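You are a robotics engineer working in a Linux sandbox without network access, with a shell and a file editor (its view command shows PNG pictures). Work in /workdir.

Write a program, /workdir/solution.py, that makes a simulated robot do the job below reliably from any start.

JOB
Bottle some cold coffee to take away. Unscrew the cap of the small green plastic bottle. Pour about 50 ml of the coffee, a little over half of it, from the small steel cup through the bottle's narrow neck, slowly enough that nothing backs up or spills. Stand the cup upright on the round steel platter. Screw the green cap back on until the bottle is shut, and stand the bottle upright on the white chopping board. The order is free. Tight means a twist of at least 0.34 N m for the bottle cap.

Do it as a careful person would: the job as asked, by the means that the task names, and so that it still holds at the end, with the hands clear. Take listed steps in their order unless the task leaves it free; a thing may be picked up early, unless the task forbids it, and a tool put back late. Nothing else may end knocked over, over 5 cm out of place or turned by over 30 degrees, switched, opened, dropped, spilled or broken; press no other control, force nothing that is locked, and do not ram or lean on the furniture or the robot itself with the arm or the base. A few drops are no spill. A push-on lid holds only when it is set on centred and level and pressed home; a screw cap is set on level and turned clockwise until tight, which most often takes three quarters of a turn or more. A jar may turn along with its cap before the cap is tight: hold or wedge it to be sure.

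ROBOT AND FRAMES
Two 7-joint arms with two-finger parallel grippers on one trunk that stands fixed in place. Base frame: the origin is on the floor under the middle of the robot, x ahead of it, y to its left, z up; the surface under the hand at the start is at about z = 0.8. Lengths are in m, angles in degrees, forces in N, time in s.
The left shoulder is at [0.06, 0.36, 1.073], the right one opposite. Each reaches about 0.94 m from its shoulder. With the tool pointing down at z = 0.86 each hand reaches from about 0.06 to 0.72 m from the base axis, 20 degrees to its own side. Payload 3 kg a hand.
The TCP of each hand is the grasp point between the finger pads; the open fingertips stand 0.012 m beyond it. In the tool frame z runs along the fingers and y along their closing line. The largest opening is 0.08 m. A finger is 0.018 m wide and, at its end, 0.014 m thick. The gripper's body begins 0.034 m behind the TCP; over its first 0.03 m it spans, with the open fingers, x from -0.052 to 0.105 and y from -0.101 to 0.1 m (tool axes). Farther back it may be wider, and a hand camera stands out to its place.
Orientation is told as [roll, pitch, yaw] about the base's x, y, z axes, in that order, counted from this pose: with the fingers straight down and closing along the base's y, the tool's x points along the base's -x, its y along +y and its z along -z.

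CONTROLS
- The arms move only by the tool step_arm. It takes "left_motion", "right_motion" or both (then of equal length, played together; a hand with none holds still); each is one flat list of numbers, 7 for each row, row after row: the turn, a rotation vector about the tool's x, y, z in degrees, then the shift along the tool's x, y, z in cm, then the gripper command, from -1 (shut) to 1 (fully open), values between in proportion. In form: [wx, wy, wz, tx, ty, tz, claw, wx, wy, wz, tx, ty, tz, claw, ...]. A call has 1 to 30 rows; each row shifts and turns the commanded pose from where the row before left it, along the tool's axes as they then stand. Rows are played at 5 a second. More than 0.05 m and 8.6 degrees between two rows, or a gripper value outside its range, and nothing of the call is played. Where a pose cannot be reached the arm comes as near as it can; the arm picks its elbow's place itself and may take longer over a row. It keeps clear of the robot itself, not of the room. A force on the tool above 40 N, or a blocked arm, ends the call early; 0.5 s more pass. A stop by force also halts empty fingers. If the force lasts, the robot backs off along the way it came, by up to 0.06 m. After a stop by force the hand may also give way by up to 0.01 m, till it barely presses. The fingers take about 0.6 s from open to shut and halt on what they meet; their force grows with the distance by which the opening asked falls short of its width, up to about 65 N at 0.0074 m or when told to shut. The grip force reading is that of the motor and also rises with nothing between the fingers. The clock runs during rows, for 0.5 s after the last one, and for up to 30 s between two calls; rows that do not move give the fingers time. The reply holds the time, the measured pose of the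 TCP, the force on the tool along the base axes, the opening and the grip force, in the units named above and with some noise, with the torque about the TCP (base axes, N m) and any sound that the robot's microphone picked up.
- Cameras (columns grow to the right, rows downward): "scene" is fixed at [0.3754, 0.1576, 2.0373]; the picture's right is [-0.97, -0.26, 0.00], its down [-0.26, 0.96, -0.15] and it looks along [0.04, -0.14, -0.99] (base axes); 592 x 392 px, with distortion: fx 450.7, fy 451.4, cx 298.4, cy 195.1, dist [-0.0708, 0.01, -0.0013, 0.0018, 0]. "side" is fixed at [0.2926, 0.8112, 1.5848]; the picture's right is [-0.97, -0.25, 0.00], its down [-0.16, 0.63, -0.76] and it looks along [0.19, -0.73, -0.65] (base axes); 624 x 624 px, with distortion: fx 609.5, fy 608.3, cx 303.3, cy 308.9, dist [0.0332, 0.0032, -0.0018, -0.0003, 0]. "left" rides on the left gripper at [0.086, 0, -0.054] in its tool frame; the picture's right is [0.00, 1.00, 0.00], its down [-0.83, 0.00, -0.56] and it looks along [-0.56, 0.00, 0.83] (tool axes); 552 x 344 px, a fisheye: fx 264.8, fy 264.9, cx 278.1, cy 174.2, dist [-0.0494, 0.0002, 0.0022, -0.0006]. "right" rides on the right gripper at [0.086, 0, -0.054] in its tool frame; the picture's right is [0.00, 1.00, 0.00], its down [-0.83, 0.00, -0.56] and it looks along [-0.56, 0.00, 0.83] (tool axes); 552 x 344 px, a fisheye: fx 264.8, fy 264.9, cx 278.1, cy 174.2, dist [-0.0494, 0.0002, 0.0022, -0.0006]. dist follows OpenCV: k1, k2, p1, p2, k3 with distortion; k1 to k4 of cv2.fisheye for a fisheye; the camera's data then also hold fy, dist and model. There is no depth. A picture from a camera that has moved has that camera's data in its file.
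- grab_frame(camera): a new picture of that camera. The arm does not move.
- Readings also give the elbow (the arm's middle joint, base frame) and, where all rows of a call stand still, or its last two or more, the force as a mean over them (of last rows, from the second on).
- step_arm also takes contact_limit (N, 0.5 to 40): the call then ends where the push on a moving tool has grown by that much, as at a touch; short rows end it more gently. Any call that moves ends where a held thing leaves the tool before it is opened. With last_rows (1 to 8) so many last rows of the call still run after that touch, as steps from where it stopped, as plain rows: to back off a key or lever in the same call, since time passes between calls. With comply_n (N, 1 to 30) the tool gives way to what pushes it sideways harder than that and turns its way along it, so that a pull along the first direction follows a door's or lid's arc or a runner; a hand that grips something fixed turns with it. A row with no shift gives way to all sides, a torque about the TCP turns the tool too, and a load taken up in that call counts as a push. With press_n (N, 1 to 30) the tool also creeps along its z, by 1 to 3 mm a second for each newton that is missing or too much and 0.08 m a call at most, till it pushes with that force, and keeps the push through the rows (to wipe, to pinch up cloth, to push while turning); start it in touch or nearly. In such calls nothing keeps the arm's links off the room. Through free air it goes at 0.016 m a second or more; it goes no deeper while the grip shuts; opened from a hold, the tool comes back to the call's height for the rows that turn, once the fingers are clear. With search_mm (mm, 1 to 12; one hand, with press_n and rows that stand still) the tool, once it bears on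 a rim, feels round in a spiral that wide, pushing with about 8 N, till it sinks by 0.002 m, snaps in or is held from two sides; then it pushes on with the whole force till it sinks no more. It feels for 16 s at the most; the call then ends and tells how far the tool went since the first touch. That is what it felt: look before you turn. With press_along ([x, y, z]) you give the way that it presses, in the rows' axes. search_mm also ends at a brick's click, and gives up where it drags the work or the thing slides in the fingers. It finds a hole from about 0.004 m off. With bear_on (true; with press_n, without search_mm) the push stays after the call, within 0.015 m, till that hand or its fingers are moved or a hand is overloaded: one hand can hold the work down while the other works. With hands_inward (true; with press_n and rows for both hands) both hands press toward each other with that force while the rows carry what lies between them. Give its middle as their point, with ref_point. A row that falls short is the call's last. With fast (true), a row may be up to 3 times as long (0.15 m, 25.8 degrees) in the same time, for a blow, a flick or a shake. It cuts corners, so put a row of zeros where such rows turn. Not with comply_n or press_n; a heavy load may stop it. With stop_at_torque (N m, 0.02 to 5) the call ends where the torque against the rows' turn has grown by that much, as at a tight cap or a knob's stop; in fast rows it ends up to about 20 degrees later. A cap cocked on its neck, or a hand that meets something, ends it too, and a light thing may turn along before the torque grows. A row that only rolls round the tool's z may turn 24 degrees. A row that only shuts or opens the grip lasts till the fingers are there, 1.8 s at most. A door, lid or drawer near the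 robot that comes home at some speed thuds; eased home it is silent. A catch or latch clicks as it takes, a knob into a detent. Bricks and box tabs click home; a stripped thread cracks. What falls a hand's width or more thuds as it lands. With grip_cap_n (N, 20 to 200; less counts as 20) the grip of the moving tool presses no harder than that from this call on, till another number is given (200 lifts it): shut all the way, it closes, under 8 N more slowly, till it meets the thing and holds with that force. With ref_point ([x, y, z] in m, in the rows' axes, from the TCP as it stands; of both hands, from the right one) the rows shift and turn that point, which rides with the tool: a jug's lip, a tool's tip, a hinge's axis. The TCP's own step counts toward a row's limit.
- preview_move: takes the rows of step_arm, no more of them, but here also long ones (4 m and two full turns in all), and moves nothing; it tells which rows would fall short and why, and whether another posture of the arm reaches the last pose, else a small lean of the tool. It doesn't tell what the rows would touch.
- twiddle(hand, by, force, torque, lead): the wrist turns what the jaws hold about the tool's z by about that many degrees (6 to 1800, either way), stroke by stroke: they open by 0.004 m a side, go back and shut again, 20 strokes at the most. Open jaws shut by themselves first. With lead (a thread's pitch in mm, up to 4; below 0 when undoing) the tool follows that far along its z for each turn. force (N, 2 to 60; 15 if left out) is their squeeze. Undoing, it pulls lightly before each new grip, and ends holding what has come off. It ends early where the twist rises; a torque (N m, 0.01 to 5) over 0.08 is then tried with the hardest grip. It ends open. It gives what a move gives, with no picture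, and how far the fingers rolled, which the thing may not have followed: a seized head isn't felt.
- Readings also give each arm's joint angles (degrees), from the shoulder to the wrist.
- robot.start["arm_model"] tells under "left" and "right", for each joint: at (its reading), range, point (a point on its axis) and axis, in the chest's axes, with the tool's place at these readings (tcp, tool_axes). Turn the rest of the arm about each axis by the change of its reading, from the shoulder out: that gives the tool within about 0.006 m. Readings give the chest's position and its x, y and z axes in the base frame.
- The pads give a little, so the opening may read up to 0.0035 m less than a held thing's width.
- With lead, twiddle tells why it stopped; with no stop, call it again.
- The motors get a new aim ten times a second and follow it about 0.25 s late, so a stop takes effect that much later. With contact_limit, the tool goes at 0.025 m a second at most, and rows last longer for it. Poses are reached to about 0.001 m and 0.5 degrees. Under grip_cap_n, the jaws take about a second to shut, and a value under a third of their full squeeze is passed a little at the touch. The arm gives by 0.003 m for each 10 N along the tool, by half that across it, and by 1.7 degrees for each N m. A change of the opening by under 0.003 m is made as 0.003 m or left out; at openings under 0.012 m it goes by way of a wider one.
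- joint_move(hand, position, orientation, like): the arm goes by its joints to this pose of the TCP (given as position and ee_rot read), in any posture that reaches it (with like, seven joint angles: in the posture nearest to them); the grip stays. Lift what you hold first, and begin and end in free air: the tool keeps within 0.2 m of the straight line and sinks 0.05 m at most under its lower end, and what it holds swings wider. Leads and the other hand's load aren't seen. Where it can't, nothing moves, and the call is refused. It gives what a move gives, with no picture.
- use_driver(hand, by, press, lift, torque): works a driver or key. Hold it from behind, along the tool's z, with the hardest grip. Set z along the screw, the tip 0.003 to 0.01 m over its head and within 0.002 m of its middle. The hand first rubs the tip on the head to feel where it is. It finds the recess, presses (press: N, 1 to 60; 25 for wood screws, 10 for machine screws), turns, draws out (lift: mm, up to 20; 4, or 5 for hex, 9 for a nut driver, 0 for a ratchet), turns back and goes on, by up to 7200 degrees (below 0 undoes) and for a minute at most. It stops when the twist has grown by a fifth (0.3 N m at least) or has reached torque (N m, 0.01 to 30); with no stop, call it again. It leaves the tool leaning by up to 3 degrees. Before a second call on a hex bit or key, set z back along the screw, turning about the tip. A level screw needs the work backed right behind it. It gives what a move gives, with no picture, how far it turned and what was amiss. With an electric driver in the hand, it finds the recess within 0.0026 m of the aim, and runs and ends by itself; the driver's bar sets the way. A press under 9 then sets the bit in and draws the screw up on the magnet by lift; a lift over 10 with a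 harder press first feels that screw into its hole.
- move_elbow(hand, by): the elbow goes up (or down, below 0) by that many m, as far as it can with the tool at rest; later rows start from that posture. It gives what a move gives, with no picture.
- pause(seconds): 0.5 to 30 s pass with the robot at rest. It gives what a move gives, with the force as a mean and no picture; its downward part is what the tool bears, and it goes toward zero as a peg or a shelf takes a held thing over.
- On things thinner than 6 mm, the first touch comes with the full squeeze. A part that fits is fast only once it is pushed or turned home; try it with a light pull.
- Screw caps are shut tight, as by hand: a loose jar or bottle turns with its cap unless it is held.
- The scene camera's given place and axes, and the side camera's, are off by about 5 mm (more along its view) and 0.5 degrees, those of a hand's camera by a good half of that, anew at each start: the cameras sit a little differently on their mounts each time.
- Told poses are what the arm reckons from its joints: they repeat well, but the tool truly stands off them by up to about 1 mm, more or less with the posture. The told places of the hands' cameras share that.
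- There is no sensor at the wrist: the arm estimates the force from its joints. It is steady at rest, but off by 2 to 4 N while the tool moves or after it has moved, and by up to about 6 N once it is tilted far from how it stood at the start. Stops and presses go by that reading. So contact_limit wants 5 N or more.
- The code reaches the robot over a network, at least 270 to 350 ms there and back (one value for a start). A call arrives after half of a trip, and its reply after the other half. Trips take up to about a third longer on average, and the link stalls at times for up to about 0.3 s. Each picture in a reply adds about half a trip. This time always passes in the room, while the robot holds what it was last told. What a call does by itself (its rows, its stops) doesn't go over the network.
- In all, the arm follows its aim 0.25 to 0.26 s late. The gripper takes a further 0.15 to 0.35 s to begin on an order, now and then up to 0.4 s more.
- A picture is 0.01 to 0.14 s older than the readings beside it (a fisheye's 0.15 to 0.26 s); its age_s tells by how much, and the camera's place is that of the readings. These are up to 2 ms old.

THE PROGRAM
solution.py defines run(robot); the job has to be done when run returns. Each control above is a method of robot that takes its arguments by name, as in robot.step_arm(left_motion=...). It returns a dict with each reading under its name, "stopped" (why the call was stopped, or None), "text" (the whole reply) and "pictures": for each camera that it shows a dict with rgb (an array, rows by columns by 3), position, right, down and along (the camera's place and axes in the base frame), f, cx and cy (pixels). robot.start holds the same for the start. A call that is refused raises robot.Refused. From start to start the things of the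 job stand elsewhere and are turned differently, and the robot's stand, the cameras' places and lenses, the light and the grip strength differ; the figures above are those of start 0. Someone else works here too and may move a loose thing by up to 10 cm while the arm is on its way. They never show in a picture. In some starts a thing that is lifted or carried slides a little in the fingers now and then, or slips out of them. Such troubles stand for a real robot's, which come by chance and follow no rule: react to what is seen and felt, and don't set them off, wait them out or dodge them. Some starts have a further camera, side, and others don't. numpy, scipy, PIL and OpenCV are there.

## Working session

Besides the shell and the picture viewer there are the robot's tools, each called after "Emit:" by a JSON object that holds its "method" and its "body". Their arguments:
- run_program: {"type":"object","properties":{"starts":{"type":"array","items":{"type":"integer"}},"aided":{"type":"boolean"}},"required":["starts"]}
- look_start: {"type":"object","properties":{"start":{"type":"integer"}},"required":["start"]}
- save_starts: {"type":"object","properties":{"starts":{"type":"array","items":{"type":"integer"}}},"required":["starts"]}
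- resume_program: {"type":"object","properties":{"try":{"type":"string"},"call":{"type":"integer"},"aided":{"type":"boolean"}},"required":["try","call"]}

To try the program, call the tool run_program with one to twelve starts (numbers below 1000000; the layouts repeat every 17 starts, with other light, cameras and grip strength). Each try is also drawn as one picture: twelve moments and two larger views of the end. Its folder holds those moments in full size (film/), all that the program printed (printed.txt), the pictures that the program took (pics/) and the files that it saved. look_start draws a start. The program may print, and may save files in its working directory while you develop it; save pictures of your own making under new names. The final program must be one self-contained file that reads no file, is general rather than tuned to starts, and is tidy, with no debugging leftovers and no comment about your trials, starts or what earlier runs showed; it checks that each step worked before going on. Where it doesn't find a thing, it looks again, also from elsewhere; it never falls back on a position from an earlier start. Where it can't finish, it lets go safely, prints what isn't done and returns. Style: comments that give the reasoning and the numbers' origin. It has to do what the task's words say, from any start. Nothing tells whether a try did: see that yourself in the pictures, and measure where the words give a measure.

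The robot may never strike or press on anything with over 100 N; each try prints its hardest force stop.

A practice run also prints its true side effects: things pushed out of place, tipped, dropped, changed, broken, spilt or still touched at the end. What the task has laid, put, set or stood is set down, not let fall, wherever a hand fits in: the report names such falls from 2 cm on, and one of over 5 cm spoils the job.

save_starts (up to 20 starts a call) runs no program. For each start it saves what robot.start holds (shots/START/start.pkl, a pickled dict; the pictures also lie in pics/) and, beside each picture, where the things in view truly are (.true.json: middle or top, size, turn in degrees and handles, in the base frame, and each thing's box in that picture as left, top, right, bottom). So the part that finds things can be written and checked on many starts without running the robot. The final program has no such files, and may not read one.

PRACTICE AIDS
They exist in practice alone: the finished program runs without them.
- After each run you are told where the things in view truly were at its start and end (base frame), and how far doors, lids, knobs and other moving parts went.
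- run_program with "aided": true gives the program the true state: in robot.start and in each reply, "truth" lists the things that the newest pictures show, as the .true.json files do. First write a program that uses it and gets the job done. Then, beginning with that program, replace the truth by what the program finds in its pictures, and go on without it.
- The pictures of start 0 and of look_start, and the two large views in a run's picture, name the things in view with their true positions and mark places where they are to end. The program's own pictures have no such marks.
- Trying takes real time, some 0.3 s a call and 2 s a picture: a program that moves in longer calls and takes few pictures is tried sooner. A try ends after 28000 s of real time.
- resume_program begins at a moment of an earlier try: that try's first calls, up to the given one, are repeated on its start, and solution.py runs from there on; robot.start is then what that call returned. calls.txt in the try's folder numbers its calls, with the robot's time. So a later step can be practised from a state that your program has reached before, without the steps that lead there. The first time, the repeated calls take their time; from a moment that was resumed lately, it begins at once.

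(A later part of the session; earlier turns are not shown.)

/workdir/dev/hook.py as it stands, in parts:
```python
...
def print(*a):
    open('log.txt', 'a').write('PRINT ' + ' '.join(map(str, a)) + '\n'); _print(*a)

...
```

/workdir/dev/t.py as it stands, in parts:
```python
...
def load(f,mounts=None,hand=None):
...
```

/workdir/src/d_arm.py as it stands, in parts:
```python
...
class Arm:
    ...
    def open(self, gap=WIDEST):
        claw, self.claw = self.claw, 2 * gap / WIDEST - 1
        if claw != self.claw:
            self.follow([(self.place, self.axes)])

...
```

```bash
cd /workdir && cat src/e_job.py | sed -n 1,480p
```

```text
# ------------------------------------------------------------------- the job
Grip = namedtuple("Grip", "height short dip width force posture headings")
# The left hand takes things from the side: this high above the foot, this far short
# of the axis (the palm is near), at one of these headings from the shoulder's bearing,
# best first. It holds the bottle from the robot's side and the cup from the left.
BOTTLE_GRIP = Grip(0.053, 0.004, 6, 2 * BOTTLE_RADIUS, 45, (30, 15, 10, 140, -110, 60, -15),
                   (50, 58, 42, 66, 74, 34, 82, 90, 98, 106, 114))
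CUP_GRIP = Grip(0.055, 0.006, 20, 0.056, 40, (10, 15, 0, 140, 90, 65, 20),
                (-65, -57, -73, -49, -81, -41, -89, -33, -97, -105))
FROM_ABOVE = (0, 0, 0, 125, 0, 55, 0)     # a posture with the fingers down
OVERHEAD = 1.05                           # a sideways hand this high clears the bottle
NEAREST = 0.17                            # the trunk lets it come back as far as this x
OVER_POT = 0.175                          # a thing this far above the board clears the pot
# Both hands look down from x = 0.42, z = 1.22 (clear of the press's lid) at these y.
LOOKOUTS = [(0.5, -0.42), (0.25, -0.17), (0.1, -0.32), (0.38, -0.55), (0.65, -0.1)]

CAP_GRIP = 0.013          # the TCP above the cap's foot; the fingertips end just short of it
CAP_FORCE, CAP_CLEAR = 60, 0.045    # the grip on it, and an opening that leaves it free
PITCH, THREAD = 0.003, 270  # the cap rises this much in a turn, for so many degrees
TIGHT = 0.41              # N m: the 0.34 asked for, and a fifth on top
CROSSWISE = 70            # the right hand's yaw that turns its camera from the left arm
STROKE = 180              # degrees; the wrist has 325, and the elbow's drift uses some

CARRY_SPEED, CARRY_SPIN = 0.12, 22    # per second; at this pace the coffee hardly sways
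PORTION = 50              # ml
CLINGING = 2              # ml that are missing from the cup's level but not in the bottle
# Coffee starts to run at 0.5 mm above the lip and is left 2.5 mm above it when the cup
# tips at 5 degrees/s, which gives 11 ml/s. The sheet is wider than the bore at the lip
# but has drawn together 20 mm lower, where it has also flown 6.5 mm forward.
FIRST_HEAD, RUNNING_HEAD, FALL, THROW = 0.0005, 0.0025, 0.02, 0.0065
# On the way there the lip stops this far short of the mouth and this far above it, tipped
# this many degrees less than would pour; it gets there at this share of the carrying pace.
POURING_STAGES = [(0.045, 0.04, 25, 1.0), (0.02, 0.025, 12, 1.0), (0.002, FALL, 6, 0.3)]

TRIES = 3


def lookout(y):
    return np.array([0.42, y, 1.22]), downward(0, 14)


def tilt_that_leaves(volume, head):
    """The cup's tilt at which it holds this much with the coffee head above the lip."""
    tilts = np.arange(88.0, 10.0, -1.0)
    surfaces = head - CUP_BORE * np.sin(np.radians(tilts))
    held = [Cup(np.zeros(3), turn([0, tilt, 0]), surface).volume()
            for tilt, surface in zip(tilts, surfaces)]
    return np.interp(volume, held, tilts)


def hand_room(place, heading, others):
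    """The least room between a sideways hand that comes up to place and other things,
    none of which is wider than the salt pot."""
    ahead, aside = (others - place) @ level(heading), abs((others - place) @ level(heading + 90))
    # Body and fingers are oblongs: from 0.35 m behind to front, and half wide.
    gaps = [np.hypot(ahead - np.clip(ahead, -0.35, front), np.maximum(aside - half, 0))
            for front, half in ((-0.038, 0.101), (0.01, 0.065))]
    return np.min(gaps, initial=1) - POT_RADIUS


def grip_pose(foot, heading, grip):
    axes = sideways(heading, grip.dip)
    return at_height(foot, COUNTER + grip.height) - grip.short * axes[:, 2], axes


class Job:
    """What is known of the things, and the steps. A step that fails can be begun anew."""

    def __init__(self, robot):
        readings = dict(robot.start)
        self.arms = [Arm(robot, readings, hand) for hand in ("left", "right")]
        self.left, self.right = self.arms
        self.posture = FROM_ABOVE                  # the left arm's
        self.bottle = self.cup = self.platter = self.board = self.pot = None
        self.capped, self.screwed = True, 0.0      # degrees that the cap is turned on again
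        self.cup_in_hand = None                    # its rim in the tool's frame, and the dip
        self.coffee = self.coffee_at_first = None  # ml in the cup

    @property
    def has_cap(self):
        """Whether the right hand holds the loose cap."""
        return not self.capped and self.right.holds(2 * CAP_RADIUS)

    # ........................................................... looking
    def find_bottle(self, view, last_seen, floor=COUNTER):
        return find_green(view, SHUT_BOTTLE if self.capped else OPEN_BOTTLE, floor, last_seen)

    def ground(self, place):
        """The point of the board or the counter that lies under a place."""
        middle, axes = self.board
        on_board = (abs((place - middle) @ axes)[:2] < BOARD_HALF).all()
        return at_height(place, BOARD_TOP if on_board else COUNTER)

    def notice(self, view, anywhere=False):
        """Bring the feet of bottle and cup up to date. Returns those that showed."""
        cup = None if self.cup_in_hand else find_cup(view, None if anywhere else self.cup)
        feet = {"bottle": self.find_bottle(view, None if anywhere else self.bottle),
                "cup": cup}
        feet = {name: foot for name, foot in feet.items() if foot is not None}
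        self.bottle, self.cup = feet.get("bottle", self.bottle), feet.get("cup", self.cup)
        return feet

    def notice_board(self, views):
        """Bring board and salt pot up to date, which takes two views. Returns whether it did."""
        board = len(views) >= 2 and find_board(views)
        if board:
            self.board, self.pot = board, find_pot(views, board)
        return bool(board)

    def others(self, *names):
        """The feet of the tall things besides these."""
        feet = [getattr(self, name) for name in ("bottle", "cup", "pot") if name not in names]
        return np.reshape([foot for foot in feet if foot is not None], (-1, 3))

    def survey(self):
        mounts, views = {arm: [] for arm in self.arms}, []
        for ys in LOOKOUTS:
            move_both(self.arms, [lookout(y) for y in ys])
            for arm in self.arms[::-1]:
                view = arm.look()
                mount = find_mount(view)
                if mount is not None:
                    mounts[arm].append(mount)
                    arm.mount = np.mean(mounts[arm], axis=0)
                self.notice(view, anywhere=True)
                if arm is self.right:
                    views.append(view)
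                elif self.platter is None:
                    self.platter = find_platter(view)
            if self.board is None:
                self.notice_board(views)
            missing = [name for name in ("bottle", "cup", "platter", "board")
                       if getattr(self, name) is None]
            missing += [f"{arm.hand} fingers" for arm in self.arms if not mounts[arm]]
            if not missing:
                return
        raise Unfinished("no sight of the " + ", ".join(missing))

    def search(self, name):
        """Look for the bottle or the cup from above with the empty left hand."""
        y = getattr(self, name)[1]
        for aside in (0.05, 0.2, -0.05):
            self.bring_left(*lookout(max(y + aside, 0.0)), FROM_ABOVE)
            if name in self.notice(self.left.look(), anywhere=True):
                return
        raise Unfinished(f"no sight of the {name}")

    def survey_board(self):
        views = []
        self.right.move(at_height(self.right.place, 1.15))
        for _, y in LOOKOUTS:
            self.right.move(*lookout(y))
            views.append(self.look_from_right())
            if self.notice_board(views):
                return
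        raise Unfinished("no sight of the board")

    # ..................................................... the left hand
    def bring_left(self, place, axes, posture):
        """Go up clear of everything, then to a pose overhead in the given posture."""
        left = self.left
        if left.place[2] < OVERHEAD - 0.01:
            left.move(at_height(left.place, OVERHEAD))
        if posture != self.posture:
            try:
                left.swing(place, axes, posture)
            except left.robot.Refused:
                # Farther from the trunk and the other arm there is more room for it.
                left.swing(place + [0.1, 0.1, 0.05], axes, posture)
            self.posture = posture
        if np.linalg.norm(left.place - place) > 0.003:
            left.move(place, axes)

    def easiest(self, grip, place, poses_at, others):
        """The heading at which the poses leave most room to the joints' limits (15
        degrees are plenty) and to other things (25 mm are)."""
        def ease(heading):
            room = min(self.left.posture(*pose, grip.posture)[1] for pose in poses_at(heading))
            return min(room / 15, hand_room(place, heading, others) / 0.025)

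        eases = {}
        for heading in self.left.bearing(place) + np.array(grip.headings):
            eases[heading] = ease(heading)
            if eases[heading] >= 1:
                break
        return max(eases, key=eases.get)

    def take_sideways(self, name, grip):
        """Close the left hand on the bottle or the cup. It comes in by stages and looks
        at each, since either may have been moved meanwhile."""
        left = self.left

        def stages(heading):
            goal, axes = grip_pose(getattr(self, name), heading, grip)
            back = min(0.15, goal[0] - NEAREST)
            return [(at_height(goal - back * axes[:, 2], OVERHEAD), axes),
                    (goal - 0.1 * axes[:, 2] + 0.06 * UP, axes),
                    (goal - 0.05 * axes[:, 2] + 0.005 * UP, axes), (goal, axes)]

        for _ in range(6):
            planned = self.bottle, self.cup
            heading = self.easiest(grip, getattr(self, name), lambda h: stages(h)[::3],
                                   self.others(name))
            self.bring_left(*stages(heading)[0], grip.posture)
            for stage, speed in ((1, 0.2), (2, 0.12), (3, 0.07)):
                seen = name in self.notice(left.look())
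                if not seen or apart([self.bottle, self.cup], planned).max() > 0.025:
                    break
                left.move(*stages(heading)[stage], speed=speed)
            else:
                left.shut(grip.force)
                if left.holds(grip.width):
                    return
                self.let_go_sideways()
            if not seen:
                self.search(name)
        raise Unfinished(f"no hold on the {name}")

    def let_go_sideways(self, back=0.07):
        self.left.open()
        self.cup_in_hand = None
        self.left.move(self.left.place - back * self.left.axes[:, 2], speed=0.12)

    def hold_bottle(self):
        if not self.left.holds(BOTTLE_GRIP.width):
            self.clear_right()
            self.take_sideways("bottle", BOTTLE_GRIP)
        self.make_room()

    def make_room(self):
        """If need be, shift the held bottle to the nearest spot where both arms have room:
        0.47 m from the left shoulder the forearm is out of the other hand's sweep, and
        0.62 m from the right one that arm is not yet stretched."""
        left, others = self.left, self.others("bottle")
        near, far = (apart(SPOTS, arm.pivots[0]) for arm in self.arms)
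        # Going no nearer to the robot than x = 0.44 keeps it on the counter.
        spots = SPOTS[(near > 0.47) & (far < 0.62) & (SPOTS[:, 0] > min(self.bottle[0], 0.44))]
        for spot in spots[np.argsort(apart(spots, self.bottle))]:
            heading = left.bearing(spot) + BOTTLE_GRIP.headings[0]
            if hand_room(spot, heading, others) > 0.015 and apart(others, spot).min() > 0.13:
                break
        place, axes = grip_pose(spot, heading, BOTTLE_GRIP)
        if apart(spot, self.bottle) < 0.02 and abs(heading - heading_of(left.axes[:, 2])) < 18:
            return
        # It is lifted just off the counter, or over the cup if that stands in the way.
        free = all(hand_room(p, heading_of(a[:, 2]), others) > 0 and apart(p, self.cup) > 0.075
                   for p, a in left.way_to(place, axes, speed=0.05))
        lift = (0.006 if free else CUP_HEIGHT + 0.015) * UP
        left.move(left.place + lift)
        left.move(place + lift, axes, speed=0.12)
        left.move(place + 0.006 * UP, speed=0.1)
        left.feel(place)
        self.bottle = at_height(spot, COUNTER)
        # Let go for a moment, it stands plumb again even if it slid on the way.
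        left.open()
        left.shut(BOTTLE_GRIP.force)
        if not left.holds(BOTTLE_GRIP.width):
            raise Unfinished("the bottle slipped out of the fingers")

    # .................................................... the right hand
    def clear_right(self):
        """Take the right hand up and aside, out of the left arm's way."""
        right = self.right
        if right.place[2] < 1.0:
            right.move(at_height(right.place, 1.01))
        y = min(self.bottle[1] - 0.33, -0.2)
        if right.place[1] > y + 0.01:
            right.roll_to(CROSSWISE)
            right.move([self.board[0][0] - 0.03, y, right.place[2]], downward(CROSSWISE))

    def wound(self, place, share):
        """The right hand's yaw over a place with this share of a stroke, counted from
        the middle of the wrist's range, already turned anticlockwise."""
        right = self.right
        return right.bearing(place) + 62 + share * STROKE

    def look_from_right(self):
        """A view in which the left hand and what the right holds are marked as in the way."""
        view = self.right.look()
        if self.left.holds(BOTTLE_GRIP.width):
            view.cover(self.left.place + CAMERA_BOX @ self.left.axes.T)
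        if self.right.holds(2 * CAP_RADIUS):
            held = solid(SHUT_BOTTLE, 1.1) - CAP_SEAT * UP if self.capped else solid(CAP, 1.1)
            view.cover(view.from_tool(held @ FINGERS_DOWN + CAP_GRIP * UP))
        return view

    def sight_top(self, height, yaws):
        """Look down at the bottle at one yaw after another until its cap or its mouth
        shows. Returns where that is and the yaw."""
        for yaw in yaws:
            self.right.roll_to(yaw)
            self.right.move(at_height(self.bottle, height), downward(yaw))
            view = self.look_from_right()
            foot = self.find_bottle(view, self.bottle, self.bottle[2])
            mouth = fit_mouth(view, (self.bottle if foot is None else foot) + MOUTH * UP)
            if mouth is not None or (foot is not None and not self.has_cap):
                self.capped = mouth is None
                return foot if self.capped else mouth, yaw
        raise Unfinished("no sight of the bottle's top")

    def centre_over_bottle(self, last_yaw):
        """Bring the right hand over the bottle's top. It looks from two sides, both away
        from the left hand; the camera's own error turns with it and so can be taken out."""
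        right = self.right
        sides = heading_of(self.left.axes[:, 2]) + np.array([[55, 70, 85], [175, 160, 145]])
        height = self.bottle[2] + MOUTH + 0.05
        if apart(right.place, self.bottle) > 0.05:
            right.roll_to(CROSSWISE)
            right.move(at_height(self.bottle, height + 0.02), downward(CROSSWISE))
        elif right.place[2] < height - 0.01:
            right.move(at_height(right.place, height))
        tops, yaws = zip(*(self.sight_top(height, side) for side in sorted(
            sides, key=lambda side: -abs(side[0] - last_yaw))))
        if apart(*tops) > 0.008:
            raise Unfinished("the bottle's top doesn't stay in place")
        top = np.linalg.solve(np.block([[np.eye(2), turn(yaw * UP)[:2, :2]] for yaw in yaws]),
                              np.r_[tops[0][:2], tops[1][:2]])
        self.bottle = at_height(top, self.bottle[2])
        right.roll_to(last_yaw)

    def grip_cap(self, yaw, risen=0.0):
        """Close the right hand on the cap, which stands risen above its seat."""
        right = self.right
        right.roll_to(yaw)
        right.move(self.bottle + (CAP_SEAT + risen + CAP_GRIP) * UP, downward(yaw), speed=0.07)
        right.shut(CAP_FORCE)
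        if not right.holds(2 * CAP_RADIUS):
            raise Unfinished("no hold on the cap")

    def screw(self, steps, press=0.0, **options):
        """Turn the cap clockwise by these steps in degrees, following the thread, and
        press m deeper than that. Returns the angle turned and why it stopped."""
        right = self.right
        place, axes, wrist = right.place, right.axes, right.yaw
        # Only a pure roll may go fast. So the hand first goes to the middle of the
        # thread's way, and the arm's give takes up the other 0.8 mm at either end.
        place = place - (press + np.sum(steps) / 720 * PITCH) * UP
        poses = [(place, axes @ turn([0, 0, angle])) for angle in np.cumsum([0, *steps])]
        stopped = right.follow(poses, **options)
        return wrist - right.yaw, stopped

    def unscrew(self):
        right = self.right
        if not self.has_cap:
            right.open()
            self.hold_bottle()
            self.centre_over_bottle(self.wound(self.bottle, -0.5))
        for stroke in range(6):
            if not self.capped:
                break
            self.grip_cap(self.wound(self.bottle, -0.5), min(stroke, 1) * STROKE / 360 * PITCH)
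            # The first 20 degrees, in which the cap breaks loose, go slowly.
            self.screw([-4] * 5 + [(20 - STROKE) / 8] * 8)
            # The thread is longer than one stroke. A light pull tells whether it has ended.
            if stroke and not right.feel(right.place + 0.018 * UP, limit=8):
                self.capped = not right.holds(2 * CAP_RADIUS)
            if self.capped:
                right.open(CAP_CLEAR)
        else:
            raise Unfinished("the cap doesn't come off")
        self.clear_right()
        if self.left.holds(BOTTLE_GRIP.width):
            self.let_go_sideways()

    def set_cap_on(self):
        """Lower the held cap over the neck, level and centred, until it bears on the thread."""
        right = self.right
        yaw, usual = self.wound(self.bottle, 0.5), (CAP_GRIP * UP, FINGERS_DOWN)
        self.centre_over_bottle(yaw)
        foot, axes = fit_held_cap(right.look(), usual[0]) or usual
        # The fit is good to 2 mm and 2 degrees; only clearly more than that is a slide.
        if abs(foot[0]) < 0.0025 and abs(turn_vector(axes @ FINGERS_DOWN)[1]) < 3:
            foot, axes = foot * UP, FINGERS_DOWN
        tool = turn(yaw * UP) @ axes.T
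        seated = self.bottle + CAP_SEAT * UP - tool @ foot
        right.move(seated + 0.017 * UP, tool, speed=0.07)
        right.feel(seated - 0.003 * UP, tool)
        # On the thread it stands 2 mm above its seat; on the neck's rim, 13.
        if right.place[2] > seated[2] + 0.007:
            right.follow([(right.place, right.axes)] * 3, press_n=8, search_mm=4)
        if right.place[2] > seated[2] + 0.007:
            right.move(right.place + 0.04 * UP)
            raise Unfinished("the cap doesn't go over the neck")
        right.open(CAP_CLEAR)
        self.capped, self.screwed = True, 0.0

    def start_thread(self):
        """The first half turn, which is free and so may go fast."""
        # 1 mm of the arm's give presses the cap on with 3 N.
        self.screwed, stopped = self.screw([STROKE / 15] * 15, 0.001, stop_at_torque=TIGHT)
        if stopped:
            # Stiff so soon, it is cocked: back it off, so that it drops level.
            self.screw([-min(self.screwed + 30, STROKE) / 15] * 15)
            self.screwed = 0.0

    def tighten(self):
        """Turn the cap on for one stroke at most. Returns whether it got tight.

        A moving wrist reads its torque only to 0.2 N m, so its stop just ends the long
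        way. Short turns follow, each worth 0.1 N m. What both wrists lose as the cap is
        let go tells the twist to 0.1 N m, and has to be enough twice running."""
        left, right = self.arms
        turned, _ = self.screw([7] * 6 + [3] * 23, stop_at_torque=TIGHT)
        twists = [0.0]
        for _ in np.arange(turned, STROKE, 7.5):
            self.screw([2.5] * 3)
            loaded = right.twist - left.twist
            right.open(CAP_CLEAR)
            twists.append((loaded - (right.twist - left.twist)) / 2)
            right.shut(CAP_FORCE)
            if min(twists[-2:]) > TIGHT:
                print(f"Shut the cap with about {twists[-1]:.1f} N m.")
                return True
        self.screwed += STROKE
        return False

    def screw_on(self):
        right = self.right
        if not self.capped and not self.has_cap:
            raise Unfinished("the cap is lost")
        self.hold_bottle()
        start = self.wound(self.bottle, 0.5)
        if self.capped:
            right.open()
            self.centre_over_bottle(start)
        else:
            self.set_cap_on()
        for _ in range(5):
            self.grip_cap(start, max(THREAD - self.screwed, 0) / 360 * PITCH)
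            if not self.screwed:
                self.start_thread()
            elif self.tighten():
                return
            right.open(CAP_CLEAR)
        raise Unfinished("the cap doesn't get tight")

    # ............................................................ the cup
    def look_at_held_cup(self):
        """Measure the cup in the fingers anew. Returns it and the view around it."""
        left = self.left
        for _ in range(2):
            view = left.look()
            if not left.holds(CUP_GRIP.width):
                raise Unfinished("the cup slipped out of the fingers")
            found = fit_held_cup(view, *self.cup_in_hand)
            if found:
                cup, self.cup_in_hand = found
                wall = solid([(CUP_RADIUS, 0), (CUP_RADIUS, -CUP_HEIGHT)], 1.05)
                view.cover(cup.rim + wall @ cup.axes.T)
                return cup, view
            left.move(left.place + 0.01 * UP, speed=0.05)
        raise Unfinished("the cup's rim doesn't show")

    def cup_pose(self, lip, heading, tilt=0.0):
        """The tool's pose that has the cup tipped toward heading with its lip here."""
        rim, dip = self.cup_in_hand
        tool = sideways(heading, tilt + dip)
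        return lip - CUP_RIM * sideways(heading, tilt)[:, 2] - tool @ rim, tool

    def carry_cup(self, lip, heading, tilt=0.0, pace=1.0):
        self.left.move(*self.cup_pose(lip, heading, tilt),
                       speed=CARRY_SPEED * pace, spin=CARRY_SPIN * pace)

    def take_cup(self):
        self.take_sideways("cup", CUP_GRIP)
        place, axes = grip_pose(self.cup, 0, CUP_GRIP)
        self.cup_in_hand = (at_height(self.cup, COUNTER + CUP_HEIGHT) - place) @ axes, CUP_GRIP.dip
        self.coffee = self.look_at_held_cup()[0].volume()
        self.coffee_at_first = self.coffee_at_first or self.coffee

    def lift_cup(self):
        if not self.cup_in_hand:
            self.take_cup()
        # At this height the cup's foot and the hand pass over the open bottle.
        self.left.move(at_height(self.left.place, COUNTER + MOUTH + 0.07), speed=CARRY_SPEED)

    def come_up_to_mouth(self, first_tilt, last_tilt):
        """Bring the cup up to the bottle by stages and tip it, short of running over.
```

```bash
cd /workdir && python - <<'E'
import glob
from PIL import Image, ImageDraw
W,H=480,318
S=Image.new('RGB',(W*4,H*3))
for i,s in enumerate(range(200,210)):
    f=sorted(glob.glob(f'runs/047_start{s}/film/*.png'))[-1]
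    im=Image.open(f).convert('RGB').resize((W,H),Image.LANCZOS)
    ImageDraw.Draw(im).text((4,4),str(s),fill=(255,255,0))
    S.paste(im,((i%4)*W,(i//4)*H))
S.save('/tmp/m.png')
E
ls runs/047_start204/pics | grep png | tr '\n' ' '; sed -n 480,760p src/e_job.py
```

```text
000_left.png 000_right.png 000_scene.png 000_side.png 003_right.png 006_left.png 009_right.png 012_left.png 019_left.png 023_left.png 026_left.png 035_right.png 040_right.png 066_left.png 070_left.png 073_left.png 078_left.png 083_left.png 087_left.png 091_left.png 094_left.png 099_left.png 103_left.png 106_left.png 110_left.png 113_left.png 117_left.png 123_right.png 126_right.png 134_left.png 137_left.png 140_left.png 147_right.png 152_right.png 154_right.png 182_right.png 186_right.png 191_right.png 198_right.png 203_right.png 207_right.png 221_right.png         """Bring the cup up to the bottle by stages and tip it, short of running over.
        Returns the mouth, measured in one picture with the lip, and the heading."""
        back = 0.19
        for _ in range(6):
            mouth = planned = at_height(self.bottle, COUNTER + MOUTH)
            heading = self.easiest(CUP_GRIP, mouth, lambda h: [
                self.cup_pose(mouth - back * level(h) + 0.1 * UP, h),
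                self.cup_pose(mouth + FALL * UP, h, last_tilt)], self.others("cup", "bottle"))
            self.carry_cup(mouth - back * level(heading) + 0.1 * UP, heading)
            seen = self.notice(self.look_at_held_cup()[1])
            back = 0.19 if seen else 0.28
            if not seen or apart(self.bottle, planned) > 0.025:
                continue
            mouth = at_height(self.bottle, COUNTER + MOUTH)
            for short, above, below, pace in POURING_STAGES:
                self.carry_cup(mouth - short * level(heading) + above * UP, heading,
                               first_tilt - below, pace)
                mouth = fit_mouth(self.look_at_held_cup()[1], mouth)
                if mouth is None:
                    break
            else:
                self.bottle = at_height(mouth, COUNTER)
                return mouth, heading
        raise Unfinished("no sight of the bottle's mouth")

    def pour(self):
        """Tip the cup steadily as far as leaves the right rest in it, then right it at
        once: a stream that falters dribbles. The level afterward tells what went out."""
        left = self.left
        self.lift_cup()
        rest = max(self.coffee_at_first - PORTION - CLINGING, 0.0)
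        for _ in range(3):
            if self.coffee < rest + 6:
                print(f"Poured about {self.coffee_at_first - self.coffee - CLINGING:.0f} ml.")
                return
            first = tilt_that_leaves(self.coffee, FIRST_HEAD)
            last = tilt_that_leaves(rest, RUNNING_HEAD)
            mouth, heading = self.come_up_to_mouth(first, last)

            def pose(tilt, throw):
                return self.cup_pose(mouth - throw * level(heading) + FALL * UP, heading, tilt)

            # The first and last drops fall straight; the lip draws back while the stream runs.
            tilts = np.r_[first - 5, first - 3.5,
                          np.linspace(first - 2, last, np.clip(int(last - first) + 3, 2, 23))]
            poses = [pose(t, np.interp(t, [first + 1, first + 5], [0.002, THROW])) for t in tilts]
            poses += [pose(last - by, share * THROW)
                      for by, share in ((5, 0.7), (12, 0.25), (19, 0.1), (24, 0), (27, 0))]
            left.follow(poses)
            self.carry_cup(mouth - 0.06 * level(heading) + 0.05 * UP, heading)
            self.coffee = self.look_at_held_cup()[0].volume()
        raise Unfinished("too little coffee went out")

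    def landing(self, spot, heading):
        """The tool's pose that has the cup's foot on a spot. If the tapered cup has crept
        up in the fingers, the palm would meet the platter's 22 mm brim first; the cup
        is then tipped a little, to land on the front of its foot."""
        rim, dip = self.cup_in_hand
        for tilt in range(25):
            tool = sideways(heading, tilt + dip)
            toe = tool @ rim + sideways(heading, tilt) @ [-CUP_HEIGHT, 0, CUP_FOOT]
            if (tool @ PALM - toe)[2] > 0.027:
                break
        return spot + CUP_FOOT * level(heading) - toe, tool

    def set_cup_down(self, spot, heading):
        """Lower the cup until it stands at this spot, and let go."""
        left = self.left
        # This clears the platter's brim, in case that has come under the cup.
        left.move(*self.landing(spot + 0.03 * UP, heading), speed=CARRY_SPEED, spin=CARRY_SPIN)
        self.look_at_held_cup()
        touched = left.feel(*self.landing(spot - 0.012 * UP, heading))
        cup = self.look_at_held_cup()[0]
        lowest = (cup.bead(CUP_FOOT) - CUP_HEIGHT * cup.axis)[:, 2].min()
        if not touched or lowest > spot[2] + 0.007:
            left.move(left.place + 0.04 * UP, speed=CARRY_SPEED)
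            raise Unfinished("the cup finds no flat ground")
        left.open()
        standing = fit_held_cup(left.look(), *self.cup_in_hand)
        self.cup = spot
        self.let_go_sideways()
        if not standing:
            raise Unfinished("the cup isn't seen standing")

    def stand_cup(self):
        left = self.left
        if not self.cup_in_hand:
            self.search("cup")
            if apart(self.cup, self.platter) < PLATTER_BANDS[0][0] - CUP_RADIUS:
                return
            self.lift_cup()

        def lip(heading, back, above):
            return self.platter + (CUP_HEIGHT + above) * UP + (CUP_RIM - back) * level(heading)

        # The cup hides what is under it, so the hand comes in from behind and looks twice.
        for back in (0.19, 0.26, 0.19, 0.26):
            planned = self.platter
            heading = self.easiest(CUP_GRIP, planned, lambda h: [
                self.cup_pose(lip(h, back, 0.06), h),
                self.cup_pose(lip(h, 0, 0), h)], self.others("cup"))
            for stage in ((back, 0.06), (0.1, 0.04)):
                self.carry_cup(lip(heading, *stage), heading)
                platter = find_platter(self.look_at_held_cup()[1], self.platter)
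                if platter is None:
                    break
                self.platter = platter
            if platter is not None and apart(platter, planned) < 0.03:
                break
        else:
            raise Unfinished("no sight of the platter")
        self.set_cup_down(self.platter, heading)

    # ......................................................... the bottle
    def take_bottle_again(self):
        """Find the bottle, which has left the right hand, and take it by the cap."""
        right = self.right
        right.open()
        right.move(at_height(right.place, 1.1))
        below = self.ground(right.place)
        foot = self.find_bottle(right.look(), below, below[2])
        if foot is None:
            raise Unfinished("the bottle isn't seen standing")
        self.bottle = self.ground(foot)
        self.centre_over_bottle(CROSSWISE)
        self.grip_cap(CROSSWISE)

    def way_onto_board(self):
        """The places that lead from the bottle round the salt pot to a spot on the board
        where the hand has room."""
        middle, axes = self.board
        if self.pot is None:
            return [middle]
        spot = middle + 0.045 * axes[:, 1] * np.sign((middle - self.pot) @ axes[:, 1])
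        if apart(np.linspace(self.right.place, spot), self.pot).min() > 0.105:
            return [spot]
        return [self.pot + [-0.11, 0.06, 0], self.pot + [-0.11, -0.06, 0], spot]

    def set_on_board(self, length, lift):
        """Carry what hangs this far under the right hand at this lift, and set it down."""
        right, way = self.right, self.way_onto_board()
        right.move(at_height(right.place, BOARD_TOP + length + lift), speed=max(lift, 0.06))
        for place in way:
            right.move(place + (length + lift) * UP, downward(-20), speed=0.15)
        right.move(way[-1] + (length + 0.012) * UP, speed=0.1)
        if not right.feel(way[-1] + (length - 0.008) * UP):
            self.survey_board()
            raise Unfinished("the board isn't where it was")
        # Eased off by 1 mm, the thing doesn't spring as the fingers part.
        right.move(right.place + 0.001 * UP)
        right.open(CAP_CLEAR)
        right.open()
        right.move(at_height(right.place, 1.06))

    def stand_bottle(self):
        """Carry the shut bottle by its cap: low, unless the salt pot may be in the way."""
        left, right = self.arms
        if left.holds(BOTTLE_GRIP.width):
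            self.let_go_sideways(back=min(0.22, left.place[0] - NEAREST))
        if not right.holds(2 * CAP_RADIUS):
            self.take_bottle_again()
        low = self.pot is not None and right.place[2] < 1.0
        self.set_on_board(CAP_SEAT + CAP_GRIP, 0.015 if low else OVER_POT)
        if self.find_bottle(right.look(), right.place, BOARD_TOP) is None:
            raise Unfinished("the bottle isn't seen standing on the board")

    # ............................................................. trouble
    def take_stock(self):
        """Open any hand that has shut on nothing, and note where it lost its load."""
        left, right = self.arms
        if right.claw == -1 and not right.holds(2 * CAP_RADIUS):
            right.open()
        name, grip = ("cup", CUP_GRIP) if self.cup_in_hand else ("bottle", BOTTLE_GRIP)
        if left.claw == -1 and not left.holds(grip.width):
            setattr(self, name, at_height(left.place, COUNTER))
            self.let_go_sideways()

    def free_left(self):
        left = self.left
        if self.cup_in_hand:
            heading = heading_of(left.axes[:, 2] + left.axes[:, 0])
            self.lift_cup()
            self.carry_cup(self.cup + (MOUTH + 0.1) * UP + CUP_RIM * level(heading), heading)
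            self.set_cup_down(self.cup, heading)
        elif left.claw < 1:
            self.let_go_sideways()

    def free_right(self):
        right = self.right
        if self.has_cap:
            self.clear_right()
            self.set_on_board(CAP_GRIP, OVER_POT)
        if right.holds(2 * CAP_RADIUS):
            right.feel(self.ground(right.place))
        right.open()
        right.move(at_height(right.place, max(right.place[2], 1.06)))

    def attempt(self, name, step):
        """Do a step, beginning it anew if it fails. Returns whether it was done."""
        for _ in range(TRIES):
            try:
                self.take_stock()
                step()
                return True
            except (Unfinished, self.left.robot.Refused) as trouble:
                print(f"Trying to {name}: {trouble}")
        return False


def run(robot):
    job = Job(robot)
    steps = [("find the things", job.survey),
             ("unscrew the cap", job.unscrew),
             ("pour the coffee", job.pour),
             ("stand the cup on the platter", job.stand_cup),
             ("find the board again", job.survey_board),
             ("screw the cap on", job.screw_on),
             ("stand the bottle on the board", job.stand_bottle)]
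    for number, step in enumerate(steps):
        if not job.attempt(*step):
            job.attempt("free the right hand", job.free_right)
            job.attempt("free the left hand", job.free_left)
            print("Not done: " + "; ".join(name for name, _ in steps[number:]) + ".")
            return
    print("Done.")
```

View /tmp/m.png

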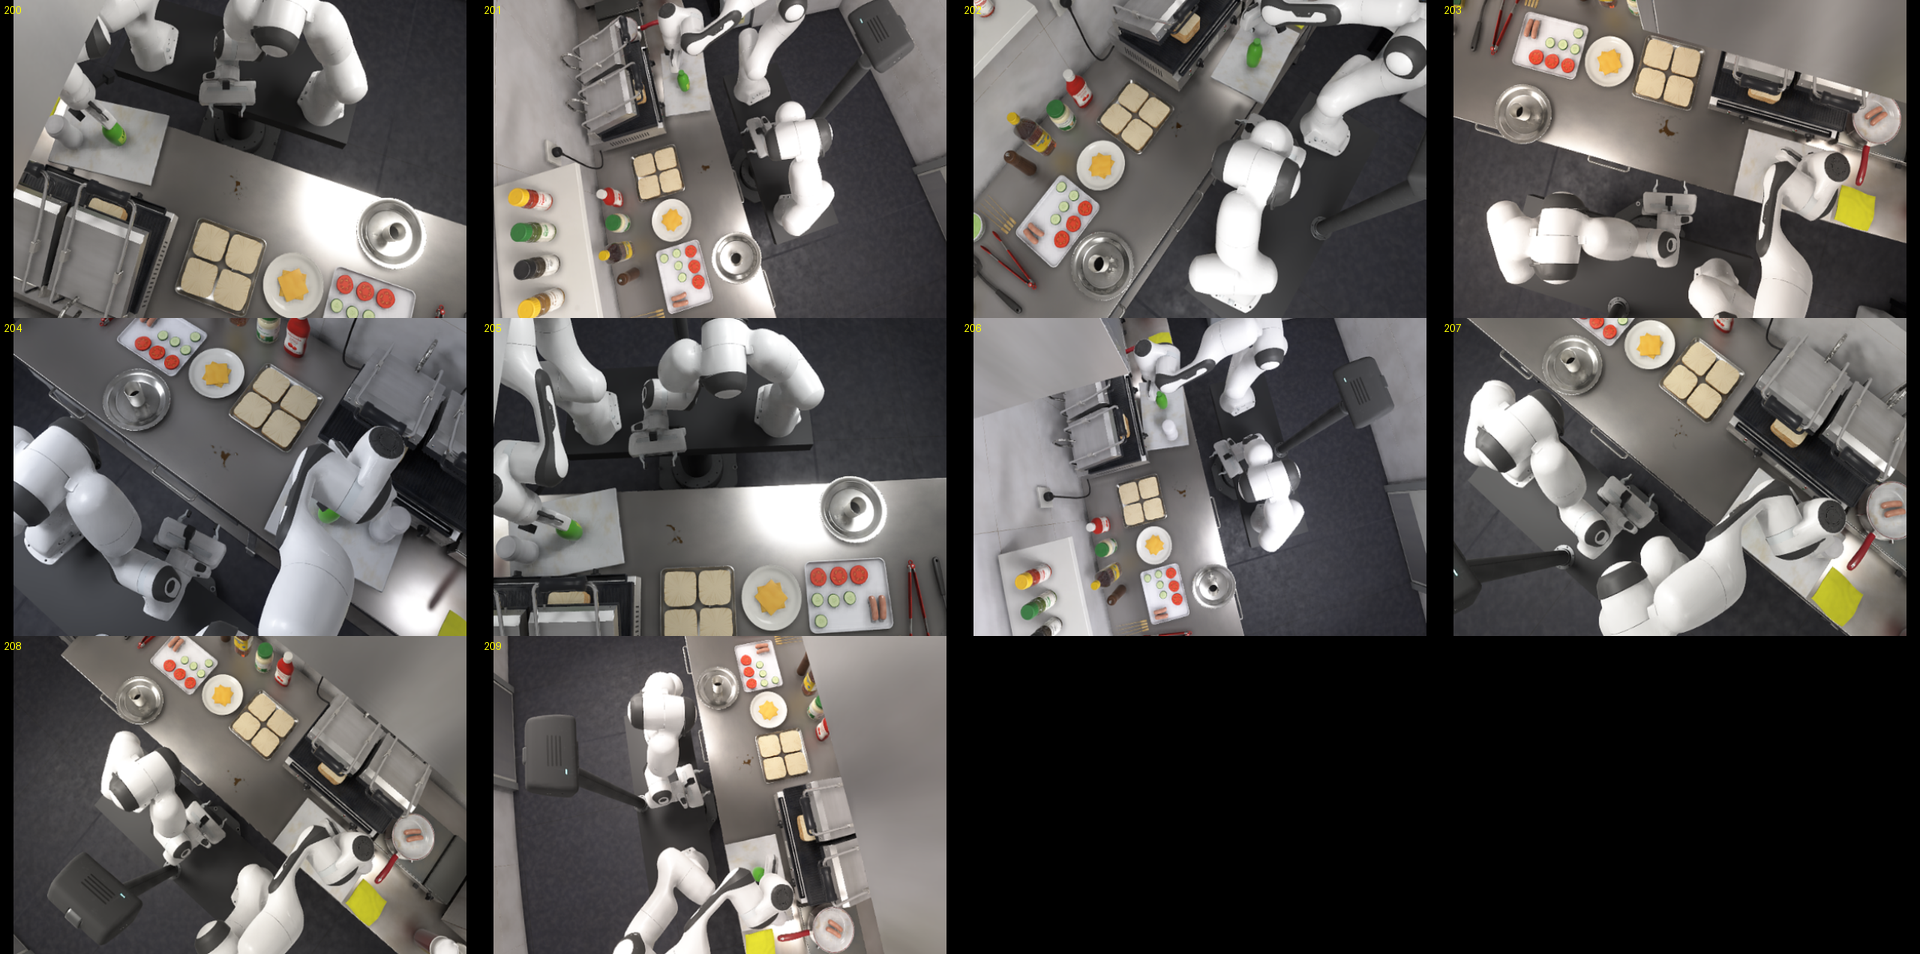

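```bash
cd /workdir && python - <<'E'
import glob, json, numpy as np, cv2
from PIL import Image, ImageDraw
# top-down rectification (1 px = 0.5 mm) of the counter around the filling spot, from the last film frame
spots={200:(0.45,0.07),201:(0.404,-0.02),202:(0.543,-0.031),203:(0.56,-0.05),204:(0.523,-0.014),205:(0.485,-0.077),206:(0.48,0.055),207:(0.436,-0.1),208:(0.35,0.0),209:(0.42,0.05)}
S=Image.new('RGB',(400*5,800))
for i,(s,c) in enumerate(spots.items()):
    j=json.load(open(f'runs/047_start{s}/pics/000_scene.json'))
    im=np.array(Image.open(sorted(glob.glob(f'runs/047_start{s}/film/*.png'))[-1]).convert('RGB'))
    ref=Image.open(f'runs/047_start{s}/pics/000_scene.png').size
    if i==0: print(j.keys(), im.shape, ref)
    g=np.mgrid[0.1:-0.1:400j,0.1:-0.1:400j]
    P=np.stack([c[0]+g[0],c[1]+g[1],0*g[0]+0.8],-1).reshape(-1,3)
    R=np.array([j['right'],j['down'],j['along']])
    q=(P-j['position'])@R.T
    K=np.array([[j.get('f',j.get('fx')),0,j['cx']],[0,j.get('fy',j.get('f')),j['cy']],[0,0,1.]])
    uv=cv2.projectPoints(q,np.zeros(3),np.zeros(3),K,np.array(j.get('dist',[0]*5),float))[0].reshape(400,400,2)
    k=im.shape[0]/ref[1]
    uv=uv*k+[(im.shape[1]-ref[0]*k)/2,0]
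    t=Image.fromarray(cv2.remap(im,np.float32(uv[...,0]),np.float32(uv[...,1]),cv2.INTER_CUBIC))
    d=ImageDraw.Draw(t); d.text((4,4),str(s),fill=(255,255,0)); d.line([(10,390),(110,390)],fill=(255,255,0)); d.text((40,376),'5 cm',fill=(255,255,0))
    S.paste(t,((i%5)*400,(i//5)*400))
S.save('/tmp/m.png')
E
ls dev runs | head -120 | tr '\n' ' '
```

```text
dict_keys(['position', 'right', 'down', 'along', 'f', 'cx', 'cy', 'fy', 'dist', 'model', 'age_s']) (400, 640, 3) (592, 392)
dev: b.sh c1.py c2.py c3.py e1.py e2.py e3.py e4.py e5.py e6.py f1.py f2.py fing.py g1.py g2.py g3.py geo.py h1.py he.py hook.py k1.py k2.py kin.py l.sh lib0.py m1.py mont.py p.sh pv.py pv2.py s1.py s2.py sub.py t.py u1.py v0.py x_land.py x_shove.py x_t2.py x_tight.py  runs: 002_start0 003_start0 004_start0 005_start0 006_start0 007_start0 008_start0 009_start0 010_start0 011_start0 012_start0 013_start0 014_start0 015_start0 016_start0 017_start0 018_start0 019_start0 020_start1 020_start13 020_start2 020_start3 020_start4 020_start5 020_start6 020_start9 021_start0 022_start13 022_start9 023_start13 024_start13 025_start13 025_start9 026_start13 026_start6 027_start13 027_start6 028_start13 028_start6 029_start21 029_start27 030_start35 030_start36 030_start37 030_start39 030_start41 030_start42 031_start36 031_start42 032_start43 032_start44 032_start45 032_start46 032_start47 032_start48 032_start49 032_start50 032_start51 032_start53 036_start43 036_start47 036_start54 036_start55 036_start56 036_start57 036_start58 036_start59 036_start62 036_start66 037_start58 038_start58 039_start58 040_start58 041_start59 042_start60 042_start61 042_start63 
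```

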